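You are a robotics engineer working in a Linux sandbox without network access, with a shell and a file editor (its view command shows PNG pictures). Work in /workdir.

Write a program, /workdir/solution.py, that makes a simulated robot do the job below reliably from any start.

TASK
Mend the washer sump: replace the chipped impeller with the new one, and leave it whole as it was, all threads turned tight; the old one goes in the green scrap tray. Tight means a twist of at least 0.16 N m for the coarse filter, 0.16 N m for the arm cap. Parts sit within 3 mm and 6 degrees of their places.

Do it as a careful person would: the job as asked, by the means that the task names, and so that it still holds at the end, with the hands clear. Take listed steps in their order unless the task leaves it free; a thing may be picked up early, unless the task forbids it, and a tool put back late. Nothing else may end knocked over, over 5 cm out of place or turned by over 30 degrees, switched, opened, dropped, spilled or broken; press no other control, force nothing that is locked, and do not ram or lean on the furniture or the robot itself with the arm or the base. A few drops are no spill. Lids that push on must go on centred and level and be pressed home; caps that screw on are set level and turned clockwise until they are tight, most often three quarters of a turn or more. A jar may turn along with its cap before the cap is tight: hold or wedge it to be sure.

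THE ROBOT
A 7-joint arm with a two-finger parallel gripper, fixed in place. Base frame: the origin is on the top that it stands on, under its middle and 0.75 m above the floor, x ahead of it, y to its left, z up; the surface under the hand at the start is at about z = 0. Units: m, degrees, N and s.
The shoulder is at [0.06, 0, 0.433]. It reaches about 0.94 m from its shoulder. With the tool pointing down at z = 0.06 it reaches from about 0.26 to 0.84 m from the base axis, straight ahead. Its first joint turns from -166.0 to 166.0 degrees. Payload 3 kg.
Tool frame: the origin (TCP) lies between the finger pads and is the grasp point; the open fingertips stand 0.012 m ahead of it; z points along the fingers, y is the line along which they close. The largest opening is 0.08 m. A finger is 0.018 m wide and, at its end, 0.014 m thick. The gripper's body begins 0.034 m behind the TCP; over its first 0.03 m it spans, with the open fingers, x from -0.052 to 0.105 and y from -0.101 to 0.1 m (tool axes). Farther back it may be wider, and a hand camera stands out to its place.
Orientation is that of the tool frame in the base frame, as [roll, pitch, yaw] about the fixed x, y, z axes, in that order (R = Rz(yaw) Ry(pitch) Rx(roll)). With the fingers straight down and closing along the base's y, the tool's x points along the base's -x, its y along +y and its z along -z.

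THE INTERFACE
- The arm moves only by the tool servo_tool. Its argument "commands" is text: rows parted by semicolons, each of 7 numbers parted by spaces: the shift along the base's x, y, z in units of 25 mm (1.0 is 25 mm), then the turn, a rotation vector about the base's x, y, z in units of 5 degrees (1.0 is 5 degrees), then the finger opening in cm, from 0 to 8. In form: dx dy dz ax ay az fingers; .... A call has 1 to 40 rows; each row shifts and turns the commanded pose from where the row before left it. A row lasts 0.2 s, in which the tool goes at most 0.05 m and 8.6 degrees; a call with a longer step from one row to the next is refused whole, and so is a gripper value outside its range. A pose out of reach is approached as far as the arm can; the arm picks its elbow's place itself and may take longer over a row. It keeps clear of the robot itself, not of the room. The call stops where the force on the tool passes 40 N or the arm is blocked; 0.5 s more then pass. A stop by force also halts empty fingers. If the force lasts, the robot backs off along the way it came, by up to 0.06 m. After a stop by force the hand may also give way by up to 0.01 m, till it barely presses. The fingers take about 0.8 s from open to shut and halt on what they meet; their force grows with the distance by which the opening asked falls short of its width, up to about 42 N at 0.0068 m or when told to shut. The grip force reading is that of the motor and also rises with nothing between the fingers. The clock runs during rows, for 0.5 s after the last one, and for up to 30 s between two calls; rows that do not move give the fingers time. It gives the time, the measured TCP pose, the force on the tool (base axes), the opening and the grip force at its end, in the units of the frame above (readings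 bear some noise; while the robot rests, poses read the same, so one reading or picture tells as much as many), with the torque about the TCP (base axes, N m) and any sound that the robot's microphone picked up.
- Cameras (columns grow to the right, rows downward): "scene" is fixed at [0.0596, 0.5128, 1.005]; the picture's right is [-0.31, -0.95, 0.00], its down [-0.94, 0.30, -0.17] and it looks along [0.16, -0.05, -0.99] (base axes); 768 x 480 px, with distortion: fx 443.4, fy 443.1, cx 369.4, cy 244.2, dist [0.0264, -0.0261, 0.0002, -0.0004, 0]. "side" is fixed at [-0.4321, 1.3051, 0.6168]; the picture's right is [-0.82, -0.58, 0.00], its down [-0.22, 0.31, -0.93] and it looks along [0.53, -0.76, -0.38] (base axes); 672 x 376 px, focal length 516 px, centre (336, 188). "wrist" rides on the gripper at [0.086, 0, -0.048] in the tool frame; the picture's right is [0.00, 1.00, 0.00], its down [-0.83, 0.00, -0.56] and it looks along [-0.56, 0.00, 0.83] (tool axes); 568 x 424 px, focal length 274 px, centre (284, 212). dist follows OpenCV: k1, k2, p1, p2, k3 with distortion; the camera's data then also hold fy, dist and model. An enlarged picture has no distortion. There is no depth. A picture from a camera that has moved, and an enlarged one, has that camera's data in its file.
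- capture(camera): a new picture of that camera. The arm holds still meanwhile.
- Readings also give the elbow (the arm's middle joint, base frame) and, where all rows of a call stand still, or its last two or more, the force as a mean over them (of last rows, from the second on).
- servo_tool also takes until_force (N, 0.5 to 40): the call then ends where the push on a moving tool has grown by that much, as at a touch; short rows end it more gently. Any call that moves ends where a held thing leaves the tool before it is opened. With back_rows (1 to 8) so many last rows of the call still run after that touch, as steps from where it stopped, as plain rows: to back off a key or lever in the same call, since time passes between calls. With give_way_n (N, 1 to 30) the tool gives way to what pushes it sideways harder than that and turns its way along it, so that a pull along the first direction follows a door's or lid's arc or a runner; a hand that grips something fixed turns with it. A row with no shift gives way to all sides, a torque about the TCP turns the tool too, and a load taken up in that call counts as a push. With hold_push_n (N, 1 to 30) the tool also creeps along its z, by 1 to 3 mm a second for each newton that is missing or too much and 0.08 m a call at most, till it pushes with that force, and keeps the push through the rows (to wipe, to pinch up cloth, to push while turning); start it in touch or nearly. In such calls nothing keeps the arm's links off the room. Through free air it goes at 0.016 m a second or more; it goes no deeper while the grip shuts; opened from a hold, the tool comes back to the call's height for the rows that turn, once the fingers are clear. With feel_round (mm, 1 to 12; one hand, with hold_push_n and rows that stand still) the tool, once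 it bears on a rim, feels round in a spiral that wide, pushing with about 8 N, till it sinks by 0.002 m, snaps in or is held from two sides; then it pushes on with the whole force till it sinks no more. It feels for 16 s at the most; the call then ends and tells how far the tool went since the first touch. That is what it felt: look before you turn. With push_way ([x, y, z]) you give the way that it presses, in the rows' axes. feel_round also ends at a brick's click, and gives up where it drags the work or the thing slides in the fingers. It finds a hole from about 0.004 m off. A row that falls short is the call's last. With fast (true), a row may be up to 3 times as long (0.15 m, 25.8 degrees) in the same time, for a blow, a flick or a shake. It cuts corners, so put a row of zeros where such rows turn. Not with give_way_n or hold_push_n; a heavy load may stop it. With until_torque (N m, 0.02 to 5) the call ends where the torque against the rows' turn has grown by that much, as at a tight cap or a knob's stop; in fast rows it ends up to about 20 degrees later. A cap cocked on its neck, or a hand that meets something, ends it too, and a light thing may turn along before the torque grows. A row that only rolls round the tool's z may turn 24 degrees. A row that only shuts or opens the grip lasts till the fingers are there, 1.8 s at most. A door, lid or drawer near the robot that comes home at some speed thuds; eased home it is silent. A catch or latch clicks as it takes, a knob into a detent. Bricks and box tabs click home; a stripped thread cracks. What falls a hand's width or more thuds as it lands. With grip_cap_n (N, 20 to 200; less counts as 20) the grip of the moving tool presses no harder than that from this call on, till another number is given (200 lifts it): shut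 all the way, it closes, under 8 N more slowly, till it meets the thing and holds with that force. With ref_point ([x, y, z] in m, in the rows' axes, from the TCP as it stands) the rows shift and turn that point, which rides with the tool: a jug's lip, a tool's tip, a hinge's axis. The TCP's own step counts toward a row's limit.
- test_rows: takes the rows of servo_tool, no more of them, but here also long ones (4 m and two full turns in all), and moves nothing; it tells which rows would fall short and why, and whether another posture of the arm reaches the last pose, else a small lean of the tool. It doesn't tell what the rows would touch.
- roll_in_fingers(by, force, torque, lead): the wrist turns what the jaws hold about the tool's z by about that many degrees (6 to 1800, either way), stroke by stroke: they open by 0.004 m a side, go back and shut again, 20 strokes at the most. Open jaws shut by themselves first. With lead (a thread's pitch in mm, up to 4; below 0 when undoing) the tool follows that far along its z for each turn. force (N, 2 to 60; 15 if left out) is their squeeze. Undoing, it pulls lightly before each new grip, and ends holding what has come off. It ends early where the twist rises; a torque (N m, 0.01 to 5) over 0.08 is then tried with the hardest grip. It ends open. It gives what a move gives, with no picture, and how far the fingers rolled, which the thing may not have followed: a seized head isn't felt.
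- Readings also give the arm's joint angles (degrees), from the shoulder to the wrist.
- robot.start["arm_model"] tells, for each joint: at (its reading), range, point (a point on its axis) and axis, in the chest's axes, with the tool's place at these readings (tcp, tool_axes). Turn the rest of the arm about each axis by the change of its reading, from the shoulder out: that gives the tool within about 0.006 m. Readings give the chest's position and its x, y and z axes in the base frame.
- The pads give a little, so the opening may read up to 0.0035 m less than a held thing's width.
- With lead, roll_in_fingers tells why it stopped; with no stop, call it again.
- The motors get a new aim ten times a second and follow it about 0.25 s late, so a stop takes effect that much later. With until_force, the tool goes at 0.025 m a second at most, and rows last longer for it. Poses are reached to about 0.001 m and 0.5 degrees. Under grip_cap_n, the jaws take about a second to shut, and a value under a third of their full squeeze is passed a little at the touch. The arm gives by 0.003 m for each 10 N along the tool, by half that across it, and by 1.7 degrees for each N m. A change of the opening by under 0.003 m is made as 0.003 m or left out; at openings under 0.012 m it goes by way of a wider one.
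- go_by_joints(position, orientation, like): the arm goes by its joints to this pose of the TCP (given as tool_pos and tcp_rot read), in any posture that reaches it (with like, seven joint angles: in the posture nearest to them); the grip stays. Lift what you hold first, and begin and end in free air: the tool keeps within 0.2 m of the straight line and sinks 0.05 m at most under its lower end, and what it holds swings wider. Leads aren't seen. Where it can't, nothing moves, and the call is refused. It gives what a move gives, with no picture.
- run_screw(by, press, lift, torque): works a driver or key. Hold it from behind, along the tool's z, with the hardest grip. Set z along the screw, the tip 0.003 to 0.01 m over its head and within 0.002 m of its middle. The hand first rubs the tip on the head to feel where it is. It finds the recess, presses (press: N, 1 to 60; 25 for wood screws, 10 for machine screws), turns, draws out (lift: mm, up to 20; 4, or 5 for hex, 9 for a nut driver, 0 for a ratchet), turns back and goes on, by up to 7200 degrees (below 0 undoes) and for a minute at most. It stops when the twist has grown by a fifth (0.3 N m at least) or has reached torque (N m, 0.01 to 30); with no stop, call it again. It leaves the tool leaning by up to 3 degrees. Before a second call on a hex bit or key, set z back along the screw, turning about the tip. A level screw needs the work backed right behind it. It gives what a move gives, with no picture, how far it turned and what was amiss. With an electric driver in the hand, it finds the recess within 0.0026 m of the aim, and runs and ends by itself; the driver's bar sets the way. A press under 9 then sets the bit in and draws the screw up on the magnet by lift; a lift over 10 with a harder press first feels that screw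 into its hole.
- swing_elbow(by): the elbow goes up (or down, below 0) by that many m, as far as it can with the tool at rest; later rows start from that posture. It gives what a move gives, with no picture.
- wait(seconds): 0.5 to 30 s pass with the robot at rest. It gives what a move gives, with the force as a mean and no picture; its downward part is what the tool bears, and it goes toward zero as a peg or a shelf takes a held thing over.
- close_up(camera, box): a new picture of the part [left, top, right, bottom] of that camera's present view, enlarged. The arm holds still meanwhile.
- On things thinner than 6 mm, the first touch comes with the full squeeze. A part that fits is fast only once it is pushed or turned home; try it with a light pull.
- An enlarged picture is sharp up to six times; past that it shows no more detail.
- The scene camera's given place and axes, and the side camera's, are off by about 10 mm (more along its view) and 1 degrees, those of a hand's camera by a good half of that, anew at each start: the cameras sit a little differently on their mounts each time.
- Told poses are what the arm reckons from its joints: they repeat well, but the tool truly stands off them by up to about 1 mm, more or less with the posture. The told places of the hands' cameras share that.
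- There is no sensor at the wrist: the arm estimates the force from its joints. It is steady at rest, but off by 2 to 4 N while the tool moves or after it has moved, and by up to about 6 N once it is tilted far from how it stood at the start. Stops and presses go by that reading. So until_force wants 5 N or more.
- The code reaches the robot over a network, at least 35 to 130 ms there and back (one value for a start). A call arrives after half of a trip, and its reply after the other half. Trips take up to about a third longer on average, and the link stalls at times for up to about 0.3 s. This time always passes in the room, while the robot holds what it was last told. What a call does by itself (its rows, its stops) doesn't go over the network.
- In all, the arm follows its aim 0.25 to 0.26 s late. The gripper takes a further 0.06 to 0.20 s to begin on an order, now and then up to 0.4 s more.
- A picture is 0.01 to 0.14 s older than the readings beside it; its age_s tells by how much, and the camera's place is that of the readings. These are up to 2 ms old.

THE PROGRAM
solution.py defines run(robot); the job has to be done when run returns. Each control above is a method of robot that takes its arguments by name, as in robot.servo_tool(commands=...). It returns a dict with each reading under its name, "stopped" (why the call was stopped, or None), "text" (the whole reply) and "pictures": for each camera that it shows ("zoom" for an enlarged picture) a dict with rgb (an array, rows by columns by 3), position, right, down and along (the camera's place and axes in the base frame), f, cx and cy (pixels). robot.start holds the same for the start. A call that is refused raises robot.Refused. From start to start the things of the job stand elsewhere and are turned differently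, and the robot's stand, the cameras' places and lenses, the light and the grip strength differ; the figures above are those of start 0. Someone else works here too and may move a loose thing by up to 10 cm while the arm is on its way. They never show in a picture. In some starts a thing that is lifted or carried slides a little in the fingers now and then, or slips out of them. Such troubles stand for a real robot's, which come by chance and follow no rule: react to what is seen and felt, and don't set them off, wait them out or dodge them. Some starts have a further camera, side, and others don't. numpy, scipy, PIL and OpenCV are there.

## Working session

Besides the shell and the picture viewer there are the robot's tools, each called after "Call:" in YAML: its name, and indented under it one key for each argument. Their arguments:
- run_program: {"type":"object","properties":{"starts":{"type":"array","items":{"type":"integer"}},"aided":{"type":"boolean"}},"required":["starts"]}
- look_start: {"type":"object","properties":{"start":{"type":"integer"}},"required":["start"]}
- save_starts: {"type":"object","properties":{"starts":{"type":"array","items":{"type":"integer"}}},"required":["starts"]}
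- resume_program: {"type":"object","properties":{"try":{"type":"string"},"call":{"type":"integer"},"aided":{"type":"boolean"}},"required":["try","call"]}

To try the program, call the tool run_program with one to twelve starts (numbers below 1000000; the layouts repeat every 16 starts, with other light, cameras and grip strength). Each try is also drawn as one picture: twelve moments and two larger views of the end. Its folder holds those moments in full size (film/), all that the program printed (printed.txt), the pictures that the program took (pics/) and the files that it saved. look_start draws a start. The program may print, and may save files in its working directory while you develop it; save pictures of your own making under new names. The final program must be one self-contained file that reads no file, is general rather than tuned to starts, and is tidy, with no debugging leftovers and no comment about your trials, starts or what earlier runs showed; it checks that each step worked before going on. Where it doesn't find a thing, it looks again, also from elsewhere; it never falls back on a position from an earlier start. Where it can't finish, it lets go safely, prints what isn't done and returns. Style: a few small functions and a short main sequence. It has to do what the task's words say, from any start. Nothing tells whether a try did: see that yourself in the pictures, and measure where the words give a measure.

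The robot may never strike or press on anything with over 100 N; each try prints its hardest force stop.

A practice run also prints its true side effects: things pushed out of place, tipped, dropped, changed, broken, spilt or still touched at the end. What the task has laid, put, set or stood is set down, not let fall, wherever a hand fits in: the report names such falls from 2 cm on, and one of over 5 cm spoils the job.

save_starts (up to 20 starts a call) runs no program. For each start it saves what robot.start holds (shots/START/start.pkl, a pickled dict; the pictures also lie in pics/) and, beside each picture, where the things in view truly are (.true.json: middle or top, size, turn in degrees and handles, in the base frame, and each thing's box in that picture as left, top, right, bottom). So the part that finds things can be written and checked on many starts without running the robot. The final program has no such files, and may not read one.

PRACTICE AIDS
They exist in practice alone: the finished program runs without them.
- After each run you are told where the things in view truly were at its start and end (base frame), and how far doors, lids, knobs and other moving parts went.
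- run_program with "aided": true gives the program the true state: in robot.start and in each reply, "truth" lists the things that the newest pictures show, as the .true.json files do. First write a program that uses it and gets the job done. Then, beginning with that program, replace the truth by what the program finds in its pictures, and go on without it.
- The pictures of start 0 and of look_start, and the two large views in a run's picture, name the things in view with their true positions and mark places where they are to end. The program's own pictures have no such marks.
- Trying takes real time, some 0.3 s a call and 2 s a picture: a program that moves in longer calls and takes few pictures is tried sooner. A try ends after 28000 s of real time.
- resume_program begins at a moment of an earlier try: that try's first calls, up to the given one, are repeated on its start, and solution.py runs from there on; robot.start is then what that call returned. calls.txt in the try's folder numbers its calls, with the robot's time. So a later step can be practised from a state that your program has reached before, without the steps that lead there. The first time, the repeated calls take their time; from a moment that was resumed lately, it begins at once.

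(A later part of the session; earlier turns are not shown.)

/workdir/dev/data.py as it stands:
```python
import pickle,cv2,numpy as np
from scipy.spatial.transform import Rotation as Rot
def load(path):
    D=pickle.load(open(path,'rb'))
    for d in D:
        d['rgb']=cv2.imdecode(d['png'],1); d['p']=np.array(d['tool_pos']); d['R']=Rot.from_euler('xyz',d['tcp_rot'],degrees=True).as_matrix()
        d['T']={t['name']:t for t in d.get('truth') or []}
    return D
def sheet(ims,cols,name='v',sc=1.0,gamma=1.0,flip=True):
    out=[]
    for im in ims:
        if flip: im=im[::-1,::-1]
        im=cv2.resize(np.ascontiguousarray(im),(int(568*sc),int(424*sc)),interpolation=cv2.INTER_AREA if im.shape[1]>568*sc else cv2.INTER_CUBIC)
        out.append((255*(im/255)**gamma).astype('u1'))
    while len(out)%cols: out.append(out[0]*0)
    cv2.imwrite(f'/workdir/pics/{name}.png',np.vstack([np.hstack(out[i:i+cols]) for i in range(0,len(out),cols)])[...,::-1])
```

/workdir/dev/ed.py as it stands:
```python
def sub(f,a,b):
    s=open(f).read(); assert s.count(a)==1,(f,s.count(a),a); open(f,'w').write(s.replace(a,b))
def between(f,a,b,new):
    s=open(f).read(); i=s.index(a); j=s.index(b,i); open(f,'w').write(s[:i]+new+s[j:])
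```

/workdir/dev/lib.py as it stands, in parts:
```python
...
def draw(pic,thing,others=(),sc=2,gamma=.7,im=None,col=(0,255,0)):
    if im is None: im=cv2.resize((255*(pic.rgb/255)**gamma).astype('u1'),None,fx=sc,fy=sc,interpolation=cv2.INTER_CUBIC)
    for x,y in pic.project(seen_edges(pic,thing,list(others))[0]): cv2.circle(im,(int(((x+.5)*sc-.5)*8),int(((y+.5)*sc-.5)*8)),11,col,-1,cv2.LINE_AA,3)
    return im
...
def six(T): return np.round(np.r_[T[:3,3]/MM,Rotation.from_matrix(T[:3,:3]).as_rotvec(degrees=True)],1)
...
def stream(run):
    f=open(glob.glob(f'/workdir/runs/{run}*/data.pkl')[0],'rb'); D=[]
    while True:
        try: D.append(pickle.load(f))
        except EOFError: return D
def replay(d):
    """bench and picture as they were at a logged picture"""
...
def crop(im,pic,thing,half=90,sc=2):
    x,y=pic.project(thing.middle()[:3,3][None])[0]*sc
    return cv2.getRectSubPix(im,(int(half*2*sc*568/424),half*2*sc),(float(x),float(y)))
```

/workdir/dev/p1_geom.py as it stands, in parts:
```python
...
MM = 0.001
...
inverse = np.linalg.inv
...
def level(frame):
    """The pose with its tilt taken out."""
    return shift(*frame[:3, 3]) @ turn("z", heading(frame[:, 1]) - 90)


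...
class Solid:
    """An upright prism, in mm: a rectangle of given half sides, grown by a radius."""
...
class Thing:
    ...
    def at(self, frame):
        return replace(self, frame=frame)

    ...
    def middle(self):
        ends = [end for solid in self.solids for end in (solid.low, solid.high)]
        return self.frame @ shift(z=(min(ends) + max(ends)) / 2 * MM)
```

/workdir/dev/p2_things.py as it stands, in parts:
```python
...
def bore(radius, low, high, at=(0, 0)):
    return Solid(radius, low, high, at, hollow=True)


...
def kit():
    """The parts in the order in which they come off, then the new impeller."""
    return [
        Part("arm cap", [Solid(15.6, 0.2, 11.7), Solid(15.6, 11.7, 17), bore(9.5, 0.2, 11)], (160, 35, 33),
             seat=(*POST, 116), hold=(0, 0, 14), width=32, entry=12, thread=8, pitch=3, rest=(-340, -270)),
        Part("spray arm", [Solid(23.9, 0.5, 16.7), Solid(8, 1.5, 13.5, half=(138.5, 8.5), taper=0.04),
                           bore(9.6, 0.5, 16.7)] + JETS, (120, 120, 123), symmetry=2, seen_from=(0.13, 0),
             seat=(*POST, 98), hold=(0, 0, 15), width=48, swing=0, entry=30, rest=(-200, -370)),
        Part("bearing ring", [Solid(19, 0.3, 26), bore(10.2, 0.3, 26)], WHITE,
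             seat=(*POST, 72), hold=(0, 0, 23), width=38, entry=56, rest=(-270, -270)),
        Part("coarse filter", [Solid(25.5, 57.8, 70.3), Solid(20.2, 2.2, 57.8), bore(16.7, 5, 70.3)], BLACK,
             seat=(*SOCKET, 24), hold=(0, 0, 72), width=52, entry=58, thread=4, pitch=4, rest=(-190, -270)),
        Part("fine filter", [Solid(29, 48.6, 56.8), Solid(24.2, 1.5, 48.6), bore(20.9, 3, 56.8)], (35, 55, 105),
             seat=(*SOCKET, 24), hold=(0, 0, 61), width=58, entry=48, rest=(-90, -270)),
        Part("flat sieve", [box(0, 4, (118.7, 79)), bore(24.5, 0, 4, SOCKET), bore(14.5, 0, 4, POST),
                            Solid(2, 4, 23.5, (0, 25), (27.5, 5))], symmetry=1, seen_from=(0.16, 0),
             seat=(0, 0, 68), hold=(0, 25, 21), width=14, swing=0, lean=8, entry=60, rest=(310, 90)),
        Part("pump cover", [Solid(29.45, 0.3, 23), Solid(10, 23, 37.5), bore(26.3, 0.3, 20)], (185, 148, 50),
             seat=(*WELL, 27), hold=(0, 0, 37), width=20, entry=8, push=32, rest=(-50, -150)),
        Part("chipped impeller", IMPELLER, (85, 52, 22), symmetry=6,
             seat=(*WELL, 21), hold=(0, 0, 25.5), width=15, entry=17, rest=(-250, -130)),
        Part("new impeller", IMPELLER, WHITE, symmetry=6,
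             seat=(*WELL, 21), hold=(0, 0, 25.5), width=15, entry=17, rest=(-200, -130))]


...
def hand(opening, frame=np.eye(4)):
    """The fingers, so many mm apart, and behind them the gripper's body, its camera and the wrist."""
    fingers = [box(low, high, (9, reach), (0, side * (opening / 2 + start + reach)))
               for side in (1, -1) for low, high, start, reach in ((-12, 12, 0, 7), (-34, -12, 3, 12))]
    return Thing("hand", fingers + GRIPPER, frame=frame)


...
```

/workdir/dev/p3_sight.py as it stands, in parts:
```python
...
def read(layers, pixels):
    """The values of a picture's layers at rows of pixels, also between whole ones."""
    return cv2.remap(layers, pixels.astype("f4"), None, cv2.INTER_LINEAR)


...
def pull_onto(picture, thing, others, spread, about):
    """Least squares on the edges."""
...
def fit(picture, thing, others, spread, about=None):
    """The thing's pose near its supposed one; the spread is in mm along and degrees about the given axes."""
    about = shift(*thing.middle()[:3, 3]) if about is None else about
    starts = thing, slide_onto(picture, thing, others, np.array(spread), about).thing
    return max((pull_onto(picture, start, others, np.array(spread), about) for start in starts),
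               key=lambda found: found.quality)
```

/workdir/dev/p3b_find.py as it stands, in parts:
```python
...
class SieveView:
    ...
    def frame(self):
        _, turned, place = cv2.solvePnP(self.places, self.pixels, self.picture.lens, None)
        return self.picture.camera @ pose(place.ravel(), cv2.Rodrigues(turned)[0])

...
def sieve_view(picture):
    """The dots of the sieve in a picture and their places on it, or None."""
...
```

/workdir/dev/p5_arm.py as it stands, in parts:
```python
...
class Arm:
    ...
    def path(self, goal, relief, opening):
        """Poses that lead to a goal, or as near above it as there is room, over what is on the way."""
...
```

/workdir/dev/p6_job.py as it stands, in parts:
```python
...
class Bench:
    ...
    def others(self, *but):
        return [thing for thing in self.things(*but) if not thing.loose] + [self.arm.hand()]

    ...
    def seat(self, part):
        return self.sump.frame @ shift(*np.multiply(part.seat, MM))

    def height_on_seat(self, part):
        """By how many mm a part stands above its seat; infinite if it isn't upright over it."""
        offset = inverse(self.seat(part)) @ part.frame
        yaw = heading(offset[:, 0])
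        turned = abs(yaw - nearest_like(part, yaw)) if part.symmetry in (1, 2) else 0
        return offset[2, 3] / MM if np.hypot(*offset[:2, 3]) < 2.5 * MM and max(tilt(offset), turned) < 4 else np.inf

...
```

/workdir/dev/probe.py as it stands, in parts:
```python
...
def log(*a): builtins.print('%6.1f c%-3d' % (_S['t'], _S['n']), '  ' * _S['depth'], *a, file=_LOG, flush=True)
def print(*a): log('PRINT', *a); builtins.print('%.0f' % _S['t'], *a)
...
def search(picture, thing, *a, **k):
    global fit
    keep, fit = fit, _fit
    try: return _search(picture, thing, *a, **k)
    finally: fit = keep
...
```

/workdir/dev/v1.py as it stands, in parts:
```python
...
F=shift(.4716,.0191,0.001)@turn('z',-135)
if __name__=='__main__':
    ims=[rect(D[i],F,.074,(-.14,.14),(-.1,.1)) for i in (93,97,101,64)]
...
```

View /workdir/pics/v.png

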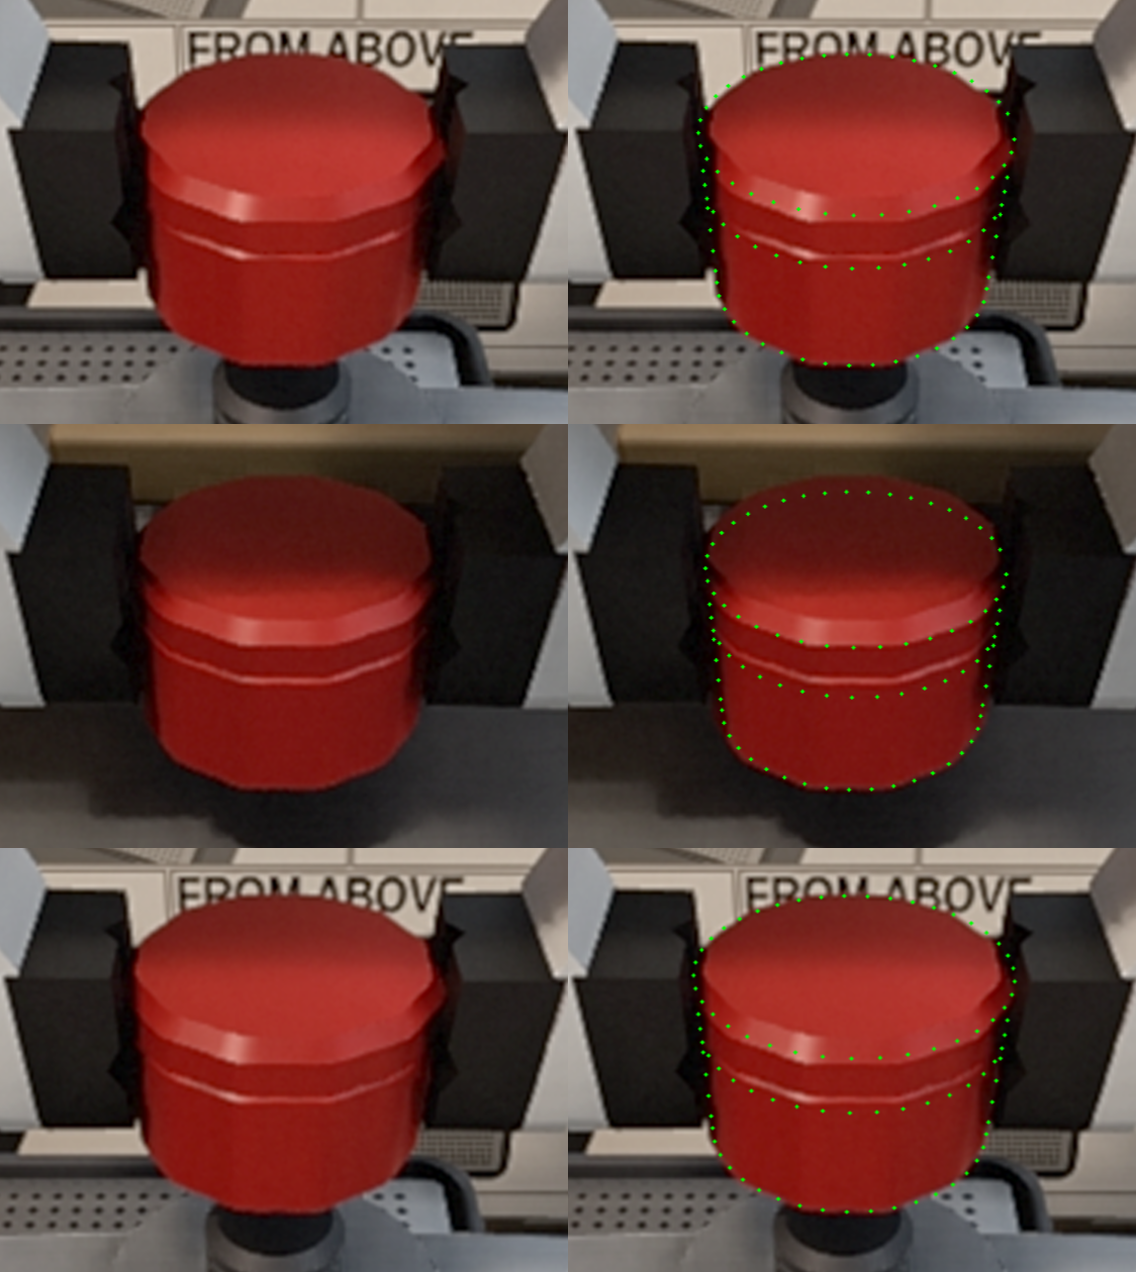

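```bash
cd /workdir/dev; nproc; cat > t19.py <<'E'
from lib import *
import sys,collections
from multiprocessing import Pool
runs=sorted(os.path.basename(p) for p in glob.glob('/workdir/runs/036_*'))
def job(run):
    out=[]
    for i,d in enumerate(stream(run)):
        if not d['load'] or not d['truth']: continue
        b,p=replay(d); part=b.arm.load
        t=[t for t in d['truth'] if part.name.split()[-1] in t['name'] and (part.name.split()[0] in t['name'] or 'impeller' not in part.name)]
        t=[x for x in t if 'centre' in x]
        if part.name=='flat sieve':
            v=sieve_view(p); fr=v and v.frame; q=1
        else:
            f=fit(p,part,[o for o in b.others() if o.name!=part.name],(7,1.5,7,0,0,3*(part.symmetry>0)),b.arm.tool); fr=f.thing.frame; q=f.quality
        if fr is None: out.append((part.name,run,i,0,None,None)); continue
        mid=part.at(fr).middle()[:3,3]
        t=min(t,key=lambda x:np.linalg.norm(mid-x['centre'])) if t else None
        R=d['tool'][:3,:3]
        out.append((part.name,run,i,q,None if t is None else R.T@(mid-np.array(t['centre']))/MM,R.T@(mid-part.middle()[:3,3])/MM))
    return out
if __name__=='__main__':
    res=collections.defaultdict(list)
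    for out in Pool(4).map(job,runs):
        for o in out: res[o[0]].append(o)
    for n,L in res.items():
        E=np.array([o[4] for o in L if o[4] is not None]); Q=np.array([o[3] for o in L])
        if not len(E): print(n,len(L),'no truth',Q.min()); continue
        m=np.median(E,0); print(n,len(L),'q min %.2f med %.2f'%(Q.min(),np.median(Q)),'err med',m.round(1),'sd',E.std(0).round(1))
        for o in L:
            if o[3]<.21 or (o[4] is not None and np.linalg.norm(o[4]-m)>2): print('    ',o[1],o[2],'q%.2f'%o[3],None if o[4] is None else (o[4]-m).round(1),'slide',None if o[5] is None else o[5].round(1))
E
python3 t19.py
```

```text
2
arm cap 26 q min 0.14 med 0.32 err med [ 0.5 -0.1 -1.1] sd [0.9 0.5 1. ]
     036_start201 51 q0.14 [ 1.  -0.1 -0.4] slide [-0.8 -0.3 -0. ]
     036_start201 52 q0.24 [-2.2 -0.4  2.9] slide [-4.1 -0.4  2.8]
     036_start201 55 q0.20 [ 0.4 -0.7  0.1] slide [ 0.  -0.  -0.9]
     036_start209 10 q0.25 [-2.9  0.4  1.4] slide [-2.1  0.9  2.7]
spray arm 24 q min 0.21 med 0.41 err med [-0.3  0.2 -1.6] sd [0.5 0.5 0.6]
bearing ring 24 q min 0.33 med 0.46 err med [ 0.1  0.1 -1.2] sd [0.5 0.5 0.5]
coarse filter 24 q min 0.22 med 0.30 err med [-0.4  0.  -2.2] sd [1.4 0.4 0.8]
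     036_start202 16 q0.22 [-3.6  0.1  2. ] slide [-4.5  0.3  0.9]
     036_start207 16 q0.29 [-4.3 -0.   1.2] slide [-3.8 -0.1  1.9]
fine filter 24 q min 0.29 med 0.36 err med [ 0.4 -0.  -2.4] sd [0.6 0.4 0.8]
     036_start204 40 q0.39 [-0.3  0.3  2. ] slide [ 0.3 -0.1  0.2]
flat sieve 26 q min 1.00 med 1.00 err med [ 0.2  0.  -1.1] sd [0.5 0.5 0.6]
pump cover 24 q min 0.41 med 0.45 err med [ 0.5  0.  -1.5] sd [0.3 0.4 0.7]
chipped impeller 12 q min 0.35 med 0.38 err med [ 0.3  0.2 -1.5] sd [0.6 0.4 0.6]
new impeller 15 q min 0.36 med 0.41 err med [ 0.9  0.  -1.8] sd [0.5 0.5 0.7]
```

```bash
cd /workdir/dev; cat > t18.py <<'E'
from lib import *
ims=[]
for run,i in (('036_start202',16),('036_start207',16),('036_start209',10)):
    b,p=replay(stream(run)[i]); part=b.arm.load
    others=[o for o in b.others() if o.name!=part.name]
    f=fit(p,part,others,(7,1.5,7,0,0,0),b.arm.tool)
    g=pull_onto(p,part,others,np.array((7,1.5,7,0,0,0)),b.arm.tool)
    print(i,f.quality,g.quality,six(inverse(b.arm.tool)@f.thing.frame),six(inverse(b.arm.tool)@g.thing.frame),six(b.arm.in_hand))
    im=draw(p,f.thing,others,sc=3,gamma=.5); im=draw(p,g.thing,others,sc=3,im=im,col=(255,0,255))
    raw=cv2.resize((255*(p.rgb/255)**.5).astype('u1'),None,fx=3,fy=3,interpolation=cv2.INTER_CUBIC)
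    h=70 if 'cap' in part.name else 140
    ims+= [crop(raw,p,part,h,3),crop(im,p,part,h,3)]
sheet(ims,2)
E
python3 t18.py
```

```text
16 0.22090914262519154 0.1778210267649323 [  -4.5    0.3   72.9 -127.3  127.3   -0. ] [  -0.4    0.    71.1  127.3 -127.3    0. ] [  -0.     0.    72.  -127.3  127.3    0. ]
16 0.2902363133137591 0.2685267251332132 [  -3.8   -0.1   73.9 -127.3  127.3   -0. ] [   0.9    0.1   72.2  127.3 -127.3    0. ] [  -0.     0.    72.  -127.3  127.3    0. ]
10 0.24654068086596437 0.23374956628491844 [  -2.1    0.9   16.7 -127.3  127.3   -0. ] [   0.9    0.5   13.8  127.3 -127.3   -0. ] [   0.     0.    14.  -127.3  127.3    0. ]
```

View /workdir/pics/v.png

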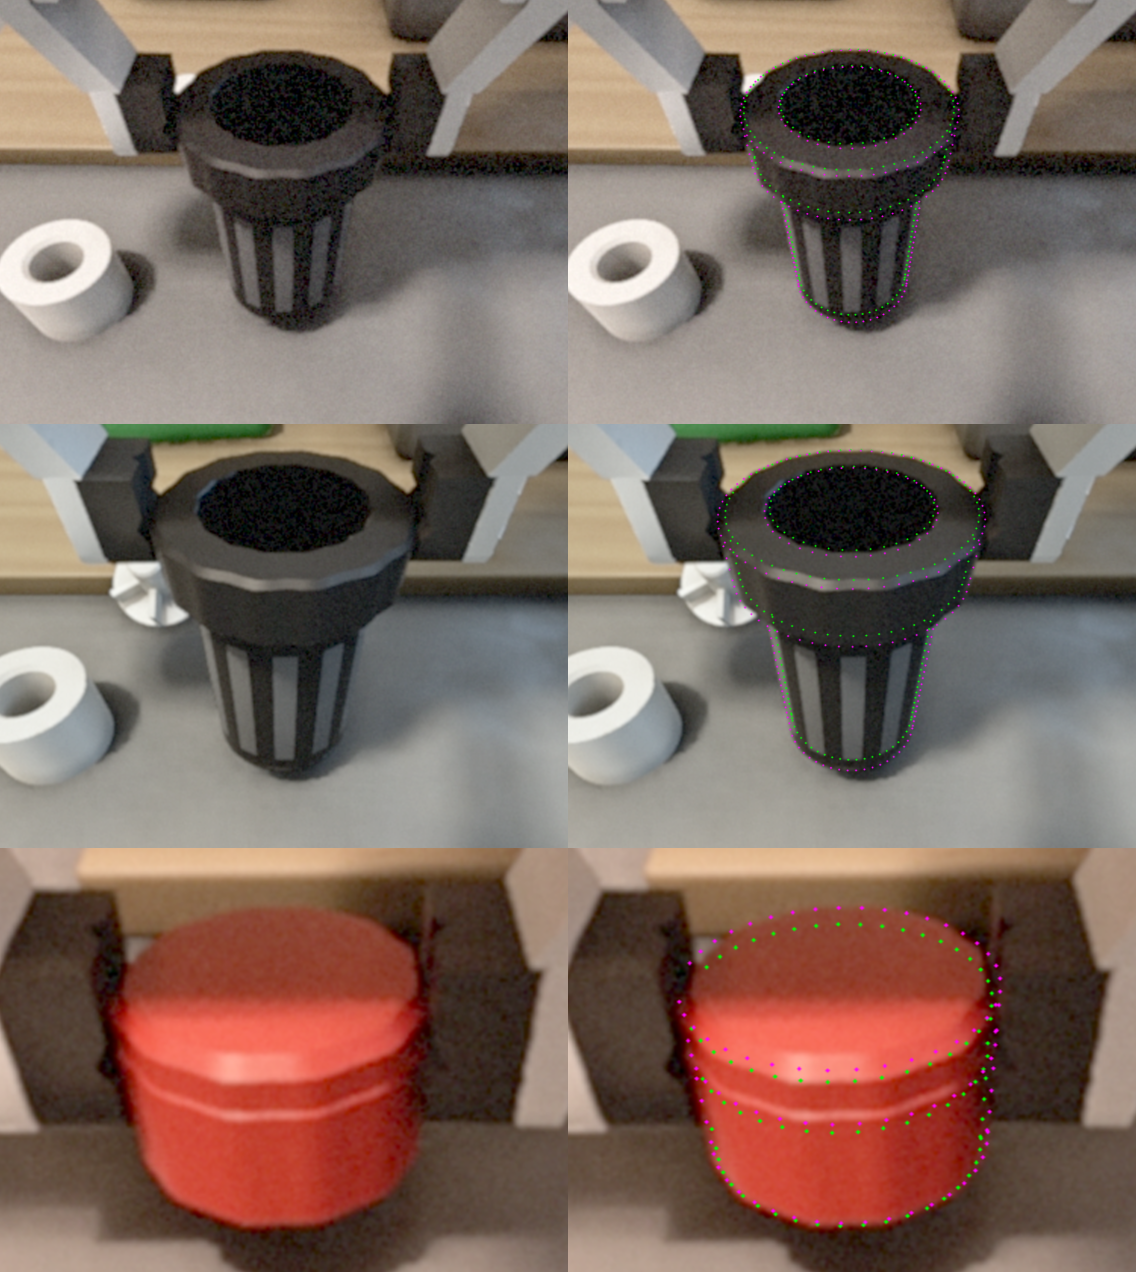

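```bash
cd /workdir/dev; cat > t20.py <<'E'
from lib import *
import sys
runs=sorted(os.path.basename(p) for p in glob.glob('/workdir/runs/036_*'))
name=sys.argv[1]
S=[]
for run in runs:
    for i,d in enumerate(stream(run)):
        if d['load']==name:
            b,p=replay(d); part=b.arm.load
            t=[t for t in d['truth'] if name.split()[-1] in t['name'] and name.split()[0] in t['name']] or [t for t in d['truth'] if name.split()[-1] in t['name']]
            if not t: continue
            S.append((run,i,p,part,[b.arm.hand()],b.arm.tool,np.array(t[0]['centre'])))
print(len(S))
def ev(solids,full=False,verbose=False):
    Q=[];E=[]
    for run,i,p,part,others,tool,c in S:
        q=replace(part,solids=solids)
        f=fit(p,q,others,(7,1.5,7,0,0,0),tool) if full else pull_onto(p,q,others,np.array((3,1.5,3,0,0,0)),tool)
        Q.append(f.quality); E.append(tool[:3,:3].T@(part.at(f.thing.frame).middle()[:3,3]-c)/MM)
    Q,E=np.array(Q),np.array(E)
    if verbose: print('q min %.2f mean %.3f'%(Q.min(),Q.mean()),'err med',np.median(E,0).round(1),'sd',E.std(0).round(2),'max',np.abs(E-np.median(E,0)).max(0).round(1))
    return Q.mean()
if name=='arm cap':
    mk=lambda x:[Solid(x[0],x[1],x[2]),Solid(x[0],x[2],x[3]),Solid(x[4],x[3],x[5]),bore(9.5,x[1],11)]; x=np.array([15.6,.2,12.5,15.7,14.3,17.2])
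else:
    mk=lambda x:[Solid(x[0],x[1],x[2]),Solid(x[3],x[4],x[1]),bore(x[5],5,x[2])]; x=np.array([25.5,57.8,70.3,20.2,2.2,16.7])
ev(S[0][3].solids,True,True)
best=ev(mk(x),verbose=True)
for step in (.8,.4,.2):
    for it in range(2):
        for k in range(len(x)):
            for s in (step,-step):
                y=x.copy(); y[k]+=s; q=ev(mk(y))
                if q>best+.001: best,x=q,y; break
    print(step,x.round(1),best,flush=True)
ev(mk(x),True,True)
E
(timeout 560 python3 t20.py "arm cap" > /tmp/a.txt 2>&1 &) ; timeout 560 python3 t20.py "coarse filter"; sleep 20; cat /tmp/a.txt
```

```text
24
q min 0.22 mean 0.294 err med [-0.4  0.  -2.2] sd [1.38 0.41 0.77] max [4.3 1.2 2. ]
q min 0.18 mean 0.290 err med [-0.2  0.  -2.3] sd [0.67 0.43 0.61] max [1.4 1.2 1.3]
0.8 [26.3 58.6 70.3 18.6  3.8 16.7] 0.3133557024709934
0.4 [26.3 58.6 70.3 18.6  3.8 17.1] 0.31482096773969603
0.2 [26.3 58.4 70.3 18.8  3.8 17.1] 0.3242163709078029
q min 0.25 mean 0.325 err med [-2.2  0.  -1. ] sd [0.76 0.52 0.65] max [1.4 1.5 1.2]
26
q min 0.14 mean 0.295 err med [ 0.5 -0.1 -1.1] sd [0.88 0.49 0.96] max [2.9 1.1 2.9]
q min 0.16 mean 0.274 err med [ 1.1  0.  -2. ] sd [0.61 0.41 0.65] max [1.5 1.  1.6]
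0.8 [14.8  0.2 11.7 14.9 13.5 17.2] 0.33939862478087424
0.4 [14.4 -0.2 11.3 14.9 13.5 17.2] 0.3671293289228391
0.2 [14.4 -0.2 11.3 14.9 13.5 17.2] 0.3671293289228391
q min 0.31 mean 0.371 err med [ 4.6 -0.1 -4. ] sd [0.61 0.39 0.86] max [1.8 0.9 2.5]
```

```bash
cd /workdir/dev; python3 - <<'E'
from ed import *
sub('t20.py',"np.array((3,1.5,3,0,0,0))","np.array((.25,1,.25,0,0,0))")
sub('t20.py',"mk=lambda x:[Solid(x[0],x[1],x[2]),Solid(x[0],x[2],x[3]),Solid(x[4],x[3],x[5]),bore(9.5,x[1],11)]; x=np.array([15.6,.2,12.5,15.7,14.3,17.2])",
 "mk=lambda x:[Solid(15.6,x[0],x[1]),Solid(15.6,x[1],x[2]),Solid(x[3],x[2],x[4]),bore(9.5,x[0],11)]; x=np.array([.2,12.5,15.9,14.5,17.8])")
sub('t20.py',"mk=lambda x:[Solid(x[0],x[1],x[2]),Solid(x[3],x[4],x[1]),bore(x[5],5,x[2])]; x=np.array([25.5,57.8,70.3,20.2,2.2,16.7])",
 "mk=lambda x:[Solid(x[0],x[1],x[2]),Solid(x[6],x[2],x[7]),Solid(x[3],x[4],x[1]),bore(x[5],5,x[7])]; x=np.array([25.7,57.8,69.3,20.2,2.2,16.7,24.5,70.6])")
sub('t20.py',"for step in (.8,.4,.2):","for step in (.6,.3):")
E
(timeout 560 python3 t20.py "arm cap" > /tmp/a.txt 2>&1 &) ; timeout 560 python3 t20.py "coarse filter"; sleep 5; cat /tmp/a.txt
```

```text
24
q min 0.22 mean 0.294 err med [-0.4  0.  -2.2] sd [1.38 0.41 0.77] max [4.3 1.2 2. ]
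q min 0.20 mean 0.303 err med [-0.3  0.1 -2.3] sd [0.59 0.43 0.63] max [1.2 1.2 1.4]
0.6 [25.1 57.8 68.7 20.2  2.2 16.7 24.5 70.6] 0.3364170035851821
0.3 [24.8 57.2 68.4 20.2  2.2 16.7 24.5 70.6] 0.3453345005335662
q min 0.27 mean 0.342 err med [-0.1  0.  -2.6] sd [0.67 0.44 0.59] max [1.3 1.2 1.2]
26
q min 0.14 mean 0.295 err med [ 0.5 -0.1 -1.1] sd [0.88 0.49 0.96] max [2.9 1.1 2.9]
q min 0.06 mean 0.298 err med [ 0.2 -0.  -1.1] sd [0.65 0.43 0.68] max [1.8 1.  1.4]
0.6 [ 0.2 12.5 15.9 14.5 17.8] 0.29843358795199476
0.3 [-0.1 12.2 15.6 14.2 17.8] 0.31932051674856504
q min 0.25 mean 0.336 err med [ 0.  -0.  -1.1] sd [0.5  0.42 0.63] max [1.2 1.  1.4]
```

```bash
cd /workdir/dev; cat > t21.py <<'E'
from lib import *
import sys,re
runs=sorted(os.path.basename(p) for p in glob.glob('/workdir/runs/036_*'))
name=sys.argv[1]
NEW={'arm cap':[Solid(15.6,0,12.2),Solid(15.6,12.2,15.6),Solid(14.2,15.6,17.8),bore(9.5,0,11)],
 'coarse filter':[Solid(24.9,57.2,68.4),Solid(24.5,68.4,70.6),Solid(20.2,2.2,57.2),bore(16.7,5,70.6)]}[name]
R={}
for run in runs:
    L=open(f'/workdir/runs/{run}/log.txt').read().splitlines(); pic=None; want=set()
    for l in L:
        m=re.search(r'PIC (\d+)',l)
        if m: pic=int(m[1])
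        if '= fit '+name in l: want.add(pic)
    D=stream(run)
    for i in sorted(want):
        d=D[i]
        if d['load']: continue
        b,p=replay(d); part=b.K[name]
        t=[t for t in d['truth'] if name in t['name']]
        if not t: continue
        seated=b.height_on_seat(part)<12
        for tag,sol in (('old',part.solids),('new',NEW)):
            q=replace(part,solids=sol,frame=level(part.frame))
            f=fit(p,q,b.others(part),(3,3,4,0,0,0) if seated else (7,7,2,0,0,0))
            e=b.site[:3,:3].T@(part.at(f.thing.frame).middle()[:3,3]-t[0]['centre'])/MM
            R.setdefault((seated,tag),[]).append([f.quality,*e,(f.thing.frame-(b.seat(part) if seated else part.frame))[2,3]/MM])
for k,v in sorted(R.items()):
    v=np.array(v); v=v[np.abs(v[:,1:3]).max(1)<15]; print(k,len(v),'q min %.2f mean %.2f'%(v[:,0].min(),v[:,0].mean()),'err med',np.median(v[:,1:],0).round(1),'sd',v[:,1:].std(0).round(2),'h range',v[:,4].min().round(1),v[:,4].max().round(1))
E
(timeout 560 python3 t21.py "arm cap" > /tmp/a.txt 2>&1 &) ; timeout 560 python3 t21.py "coarse filter"; sleep 5; cat /tmp/a.txt
```

```text
(False, 'new') 12 q min 0.37 mean 0.39 err med [-0.  -0.1  2.3  0.6] sd [0.41 0.57 0.56 0.74] h range -0.3 2.4
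(False, 'old') 12 q min 0.42 mean 0.44 err med [ 0.   0.5  1.5 -0.4] sd [0.4  0.6  0.56 0.74] h range -1.1 1.5
(np.True_, 'new') 24 q min 0.36 mean 0.39 err med [-0.1 -0.7  3.8  2.2] sd [0.39 0.47 0.56 0.33] h range 1.5 2.9
(np.True_, 'old') 24 q min 0.41 mean 0.44 err med [ 0.1  0.4  1.2 -0.4] sd [0.41 0.48 0.53 0.35] h range -0.8 0.5
(False, 'new') 14 q min 0.30 mean 0.34 err med [-0.1 -1.   3.   1.8] sd [0.34 0.63 0.69 1.36] h range -1.8 4.1
(False, 'old') 14 q min 0.35 mean 0.40 err med [-0.1 -0.3  1.1 -0.1] sd [0.35 0.72 0.67 1.32] h range -3.6 2.1
(np.True_, 'new') 24 q min 0.31 mean 0.34 err med [-0.7 -1.2  2.5  1.6] sd [0.42 0.36 0.58 0.33] h range 1.0 2.3
(np.True_, 'old') 24 q min 0.33 mean 0.36 err med [-0.4 -0.7  1.3  0.4] sd [0.44 0.47 0.61 0.43] h range -0.4 1.3
```

```bash
cd /workdir/dev; cat > t22.py <<'E'
from lib import *
import sys,re
runs=sorted(os.path.basename(p) for p in glob.glob('/workdir/runs/036_*'))
name=sys.argv[1]
S=[]
for run in runs:
    L=open(f'/workdir/runs/{run}/log.txt').read().splitlines(); pic=None; want=set()
    for l in L:
        m=re.search(r'PIC (\d+)',l)
        if m: pic=int(m[1])
        if '= fit '+name in l: want.add(pic)
    D=stream(run)
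    for i in sorted(want):
        d=D[i]; b,p=replay(d); part=b.K[name]
        t=[t for t in d['truth'] if name in t['name']]
        if not t: continue
        if d['load']: S.append(('hand',p,part,[b.arm.hand()],b.arm.tool,(7,1.5,7,0,0,0),t[0]['centre']))
        else:
            seated=b.height_on_seat(part)<12
            part=part.at(b.seat(part) if seated else level(part.frame))
            if np.linalg.norm(part.middle()[:3,3]-t[0]['centre'])<.01:
                S.append(('seat' if seated else 'table',p,part,[b.arm.hand()],None,(3,3,4,0,0,0) if seated else (7,7,2,0,0,0),t[0]['centre']))
def ev(solids):
    R={}
    for kind,p,part,others,about,spread,c in S:
        f=fit(p,replace(part,solids=solids),others,spread,about)
        A=about[:3,:3] if about is not None else part.frame[:3,:3]
        R.setdefault(kind,[]).append([f.quality,*A.T@(part.at(f.thing.frame).middle()[:3,3]-c)/MM])
    for k,v in R.items():
        v=np.array(v); m=np.median(v[:,1:],0); print('   ',k,len(v),'q min %.2f mean %.2f'%(v[:,0].min(),v[:,0].mean()),'med',m.round(1),'max dev',np.abs(v[:,1:]-m).max(0).round(1),flush=True)
if name=='arm cap':
    C=[S[0][2].solids]+[[Solid(15.6,a,b),Solid(15.6,b,c),Solid(r,c,d),bore(9.5,a,11)] for a,b,c,r,d in ((.2,12.2,15.7,14.3,17.3),(.4,12.5,16,14.6,17.6),(.2,12.2,16,14.8,17.2))]+[
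      [Solid(15.6,.2,12.2),Solid(15,12.2,17.3),bore(9.5,.2,11)],[Solid(15.6,.2,12.2),Solid(15.3,12.2,17),bore(9.5,.2,11)],[Solid(15.6,.2,12.2),Solid(14.6,12.2,17.7),bore(9.5,.2,11)]]
else:
    C=[S[0][2].solids]+[[Solid(a,b,c),Solid(d,e,b),bore(f,5,c)] for a,b,c,d,e,f in ((25,57.4,70.3,20.2,2.2,16.7),(25,57.4,70,20.4,2,16.7),(25.2,57.2,70.3,20.6,2.2,16.7),(24.8,57.2,70.5,20.2,2.2,16.7))]
for c in C:
    print([(s.radius,s.low,s.high) for s in c]); ev(c)
E
(timeout 560 python3 t22.py "arm cap" > /tmp/a.txt 2>&1 &) ; timeout 560 python3 t22.py "coarse filter"; sleep 15; cat /tmp/a.txt
```

```text
[(25.5, 57.8, 70.3), (20.2, 2.2, 57.8), (16.7, 5, 70.3)]
    seat 24 q min 0.35 mean 0.39 med [0.1 0.4 1.1] max dev [1.1 1.1 1.1]
    hand 24 q min 0.22 mean 0.29 med [-0.4  0.  -2.2] max dev [4.3 1.2 2. ]
    table 12 q min 0.42 mean 0.44 med [0.  0.5 1.5] max dev [0.8 1.3 1.1]
[(25, 57.4, 70.3), (20.2, 2.2, 57.4), (16.7, 5, 70.3)]
    seat 24 q min 0.35 mean 0.39 med [-0.  -0.4  2.9] max dev [1.  1.  1.1]
    hand 24 q min 0.22 mean 0.31 med [-0.2  0.  -2.6] max dev [1.5 1.2 1.3]
    table 12 q min 0.41 mean 0.42 med [ 0.  -0.1  2.4] max dev [0.8 1.3 1. ]
[(25, 57.4, 70), (20.4, 2, 57.4), (16.7, 5, 70)]
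    seat 24 q min 0.34 mean 0.38 med [ 0.  -0.5  3.3] max dev [1.  0.9 1. ]
    hand 24 q min 0.23 mean 0.31 med [-0.5 -0.  -2.8] max dev [1.6 1.2 1.2]
    table 12 q min 0.41 mean 0.42 med [ 0.  -0.1  2.5] max dev [0.7 1.1 1.1]
[(25.2, 57.2, 70.3), (20.6, 2.2, 57.2), (16.7, 5, 70.3)]
    seat 24 q min 0.33 mean 0.38 med [ 0.  -0.   2.1] max dev [1.  1.1 1.2]
    hand 24 q min 0.24 mean 0.31 med [-1.  -0.  -2.1] max dev [1.6 1.3 1.3]
    table 12 q min 0.41 mean 0.42 med [-0.   0.6  1.5] max dev [0.8 1.3 1.1]
[(24.8, 57.2, 70.5), (20.2, 2.2, 57.2), (16.7, 5, 70.5)]
    seat 24 q min 0.35 mean 0.39 med [-0.  -0.7  3.3] max dev [0.9 1.  1.3]
    hand 24 q min 0.24 mean 0.33 med [-0.1 -0.  -2.5] max dev [1.3 1.2 1.2]
    table 12 q min 0.39 mean 0.41 med [-0.  -0.1  2.3] max dev [0.8 1.2 1. ]
[(15.6, 0.2, 11.7), (15.6, 11.7, 17), (9.5, 0.2, 11)]
    seat 24 q min 0.33 mean 0.36 med [-0.4 -0.7  1.3] max dev [0.8 1.4 1.4]
    hand 26 q min 0.14 mean 0.29 med [ 0.5 -0.1 -1.1] max dev [2.9 1.1 2.9]
    table 14 q min 0.35 mean 0.40 med [-0.  -0.3  1.1] max dev [0.6 1.3 1.1]
[(15.6, 0.2, 12.2), (15.6, 12.2, 15.7), (14.3, 15.7, 17.3), (9.5, 0.2, 11)]
    seat 24 q min 0.31 mean 0.34 med [-1.1 -1.6  3.2] max dev [0.8 0.9 1.2]
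    hand 26 q min 0.18 mean 0.30 med [ 1.2  0.  -2. ] max dev [1.3 1.  1.4]
    table 14 q min 0.32 mean 0.36 med [-0.1 -1.2  3.4] max dev [0.6 1.  1.3]
[(15.6, 0.4, 12.5), (15.6, 12.5, 16), (14.6, 16, 17.6), (9.5, 0.4, 11)]
    seat 24 q min 0.30 mean 0.34 med [-0.8 -1.2  2.3] max dev [0.8 0.8 1.1]
    hand 26 q min 0.20 mean 0.31 med [ 0.8 -0.1 -1.3] max dev [1.4 0.9 1.5]
    table 14 q min 0.35 mean 0.39 med [-0.1 -1.1  2.9] max dev [0.6 1.2 1.3]
[(15.6, 0.2, 12.2), (15.6, 12.2, 16), (14.8, 16, 17.2), (9.5, 0.2, 11)]
    seat 24 q min 0.31 mean 0.35 med [-0.9 -1.4  2.7] max dev [0.8 0.8 1.1]
    hand 26 q min 0.17 mean 0.28 med [ 1.  -0.1 -1.7] max dev [1.5 0.9 1.2]
    table 14 q min 0.37 mean 0.41 med [-0.1 -1.1  3.1] max dev [0.6 1.  1.3]
[(15.6, 0.2, 12.2), (15, 12.2, 17.3), (9.5, 0.2, 11)]
    seat 24 q min 0.22 mean 0.27 med [-1.  -1.2  2.3] max dev [1.8 3.5 2.9]
    hand 26 q min 0.17 mean 0.25 med [ 0.6 -0.  -1.2] max dev [5.7 1.  5.6]
    table 14 q min 0.32 mean 0.35 med [-0.2 -1.1  2.6] max dev [0.7 1.9 2.2]
[(15.6, 0.2, 12.2), (15.3, 12.2, 17), (9.5, 0.2, 11)]
    seat 24 q min 0.27 mean 0.31 med [-1.1 -1.6  2.5] max dev [2.2 3.1 1.1]
    hand 26 q min 0.14 mean 0.28 med [ 0.9 -0.1 -1.7] max dev [1.9 0.9 2.9]
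    table 14 q min 0.33 mean 0.37 med [-0.2 -0.8  2.2] max dev [0.7 2.  2.5]
[(15.6, 0.2, 12.2), (14.6, 12.2, 17.7), (9.5, 0.2, 11)]
    seat 24 q min 0.22 mean 0.26 med [-0.1 -0.3  1.4] max dev [1.2 0.9 1.2]
    hand 26 q min 0.22 mean 0.29 med [ 0. -0. -1.] max dev [1.1 1.  1.5]
    table 14 q min 0.29 mean 0.32 med [ 0.  -0.6  2.6] max dev [0.6 1.4 1.5]
```

```bash
cd /workdir; sed -n 212,224p runs/036_start200/calls.txt; cat > solution.py <<'E'
def show(tag, r): print(tag, r['tool_pos'], r['tcp_rot'], r['ft_force'], r['ft_torque'], r['gripper_width'], r['joint angles'], r['stopped'])
def run(robot):
    show('start', robot.start)
    show('shut', robot.servo_tool(commands='0 0 0 0 0 0 0;0 0 0 0 0 0 0'))
    show('pull', robot.servo_tool(commands='0 0 .2 0 0 0 0;0 0 .2 0 0 0 0;0 0 0 0 0 0 0;0 0 0 0 0 0 0', until_force=25))
    show('wait', robot.wait(seconds=1))
    show('pull', robot.servo_tool(commands='0 0 .2 0 0 0 0;0 0 .2 0 0 0 0;0 0 0 0 0 0 0;0 0 0 0 0 0 0', until_force=25))
    show('pull', robot.servo_tool(commands='0 0 .2 0 0 0 0;0 0 .2 0 0 0 0;0 0 0 0 0 0 0;0 0 0 0 0 0 0', until_force=25))
    robot.capture(camera='scene')
E
```

```text
212 462.5 s capture
213 463.3 s test_rows
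214 466.9 s servo_tool
215 467.0 s capture
216 467.4 s test_rows
217 471.0 s servo_tool
218 475.5 s servo_tool
219 476.9 s servo_tool
220 478.3 s servo_tool
221 481.9 s servo_tool
222 483.1 s servo_tool
223 485.7 s servo_tool
224 485.8 s test_rows
```

Call:
resume_program:
  try: "036_start200"
  call: 218
  aided: true

```text
start 200: the program ran to its end; ended at 483 s after 6 calls; force stops 0; side effects: dw sieve is still touched; picture: runs/037_start200/film.png
truly, at the start (base frame, m): new impeller middle [0.436, 0.192, 0.025], turned -79.0 degrees; flat sieve middle [0.472, 0.019, 0.08], turned -135.0 degrees; fine filter middle [0.443, 0.042, 0.053], turned -135.0 degrees; bearing ring middle [0.418, -0.035, 0.085], turned -135.0 degrees; spray arm middle [0.418, -0.035, 0.107], turned -135.0 degrees; coarse filter middle [0.443, 0.042, 0.06], turned -135.0 degrees; arm cap middle [0.418, -0.035, 0.125], turned -135.0 degrees; scrap tray top [0.666, 0.178, 0.016], turned -135.0 degrees; washer sump middle [0.472, 0.019, 0.07], turned -135.0 degrees; dishwasher sump board middle [0.521, -0.031, 0.006], turned -135.0 degrees; green scrap tray middle [0.666, 0.178, 0.023], turned -135.0 degrees; leaflet middle [0.632, -0.141, 0.145], turned -135.0 degrees
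truly, at the end (base frame, m): new impeller middle [0.523, 0.07, 0.033], turned -75.0 degrees; flat sieve middle [0.316, -0.264, 0.054], turned -45.0 degrees; fine filter middle [0.345, 0.272, 0.029], turned -135.0 degrees; bearing ring middle [0.471, 0.4, 0.013], turned -135.0 degrees; spray arm middle [0.351, 0.422, 0.009], turned -143.0 degrees; pump cover middle [0.522, 0.07, 0.046], turned -135.0 degrees; coarse filter middle [0.413, 0.345, 0.036], turned 46.0 degrees; arm cap middle [0.521, 0.45, 0.009], turned 31.0 degrees; chipped impeller middle [0.666, 0.178, 0.029], turned -136.0 degrees; scrap tray top [0.666, 0.178, 0.016], turned -135.0 degrees; dishwasher sump board middle [0.521, -0.031, 0.006], turned -135.0 degrees; washer sump middle [0.471, 0.019, 0.07], turned -135.0 degrees; leaflet middle [0.632, -0.141, 0.145], turned -135.0 degrees
start [0.3331, -0.2465, 0.0343] [179.8, -8.0, -44.5] [1.6, -1.3, -0.3] [0.26, 0.06, 0.37] 0.0322 [-30.4, 41.8, -14.9, 152.8, -23.5, -23.4, -154.0] None
shut [0.3328, -0.2468, 0.0343] [179.8, -8.0, -44.5] [0.2, -2.0, 1.8] [0.51, -0.03, 0.25] 0.0137 [-30.5, 41.8, -14.9, 152.8, -23.5, -23.5, -154.0] None
pull [0.3336, -0.2463, 0.0444] [179.8, -8.0, -44.5] [1.1, -0.8, -3.2] [0.3, -0.08, 0.05] 0.0137 [-30.5, 39.5, -15.0, 153.8, -24.2, -22.2, -153.9] None
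wait [0.3337, -0.2463, 0.0444] [179.8, -8.0, -44.5] [1.1, -0.9, -3.2] [0.31, -0.07, 0.04] 0.0137 [-30.5, 39.5, -15.0, 153.8, -24.2, -22.2, -153.9] None
pull [0.3333, -0.2465, 0.0547] [179.8, -8.0, -44.5] [1.7, -0.4, -2.8] [0.21, 0.04, 0.23] 0.0137 [-30.7, 37.2, -15.2, 154.9, -24.9, -21.0, -153.8] None
pull [0.3334, -0.2461, 0.0642] [179.8, -8.0, -44.5] [1.9, -1.2, -2.8] [0.23, 0.18, 0.19] 0.0137 [-30.8, 35.0, -15.4, 155.9, -25.5, -19.8, -153.7] None
```

```bash
cd /workdir/dev; python3 build.py final; awk 'length>115 {print FILENAME": "FNR": "length}' p1_geom.py p2_things.py p3_sight.py p3b_find.py p4_room.py p3c_search.py p5_arm.py p6_job.py; python3 -m pyflakes ../solution.py 2>&1 | head; python3 - <<'E'
import ast,re
s=open('/workdir/solution.py').read(); t=ast.parse(s)
names=[]
for n in ast.walk(t):
    if isinstance(n,(ast.FunctionDef,ast.ClassDef)): names.append(n.name)
    if isinstance(n,(ast.Import,ast.ImportFrom)): names+=[(a.asname or a.name) for a in n.names]
for n in t.body:
    if isinstance(n,ast.Assign): names+=[x.id for tt in n.targets for x in ast.walk(tt) if isinstance(x,ast.Name)]
print([n for n in names if len(re.findall(r'\b'+n+r'\b',s))<2])
L=sorted(((n.end_lineno-n.lineno+1,n.name) for n in ast.walk(t) if isinstance(n,ast.FunctionDef)),reverse=True); print(len(L),L[:14])
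E
cat drop.py
```

```text
p3_sight.py: 157: 117
p3b_find.py: 52: 118
p4_room.py: 22: 116
p3c_search.py: 32: 121
p3c_search.py: 61: 116
p3c_search.py: 62: 118
p3c_search.py: 64: 117
p5_arm.py: 49: 119
p5_arm.py: 71: 119
p5_arm.py: 110: 122
p5_arm.py: 177: 119
p6_job.py: 37: 117
p6_job.py: 52: 122
p6_job.py: 96: 122
p6_job.py: 392: 124
python3.13: No module named pyflakes
[]
130 [(31, 'take'), (29, 'search'), (23, 'kit'), (20, 'tighten'), (20, 'standing'), (20, 'insert'), (17, 'sieve_view'), (17, 'pull_onto'), (16, 'choose_hold'), (16, 'calibrate'), (15, 'travel'), (15, 'path'), (15, 'locate'), (15, 'colour_spots')]


_RNG = {}
def _hook(robot, name, k):
    b = _S['bench']
    if not _RNG:
        _RNG.update(r=np.random.default_rng(int(robot.start['pictures']['wrist']['rgb'].sum()) + DROP_SEED), seen=set())
    if name != 'servo_tool' or not b.arm.load or len(k) > 1: return k
    rows = k['commands'].split(';'); part = b.arm.load; key = part.name, b.parts[-2].frame is not None and apart(b.parts[-2].frame, b.tray.frame) < .05
    if len(rows) < 7 or key in _RNG['seen']: return k
    _RNG['seen'].add(key)
    if _RNG['r'].random() > DROP_P.get(part.name, DROP_P['']): return k
    r = int(_RNG['r'].integers(0, len(rows) - 3)); w = min(b.arm.width / 10 + 1.0, 8)
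    rows = rows[:r] + [' '.join(x.split()[:6] + ['%.2f' % w]) for x in rows[r:r + 1]] + ['0 0 0 0 0 0 %.2f' % w] * 3
    res = robot.r.servo_tool(commands=';'.join(rows[:40])); _S['n'] += 1
    log('DROPPED', part.name, 'row', r, 'tool', np.round(carried(inverse(b.site), np.array(res['tool_pos']))[0] / MM))
    return dict(commands='0 0 0.4 0 0 0 %.2f;0 0 0.4 0 0 0 %.2f;0 0 0 0 0 0 0;0 0 0 0 0 0 0' % (w, w))
DROP_SEED, DROP_P = 0, {'': .25}
```

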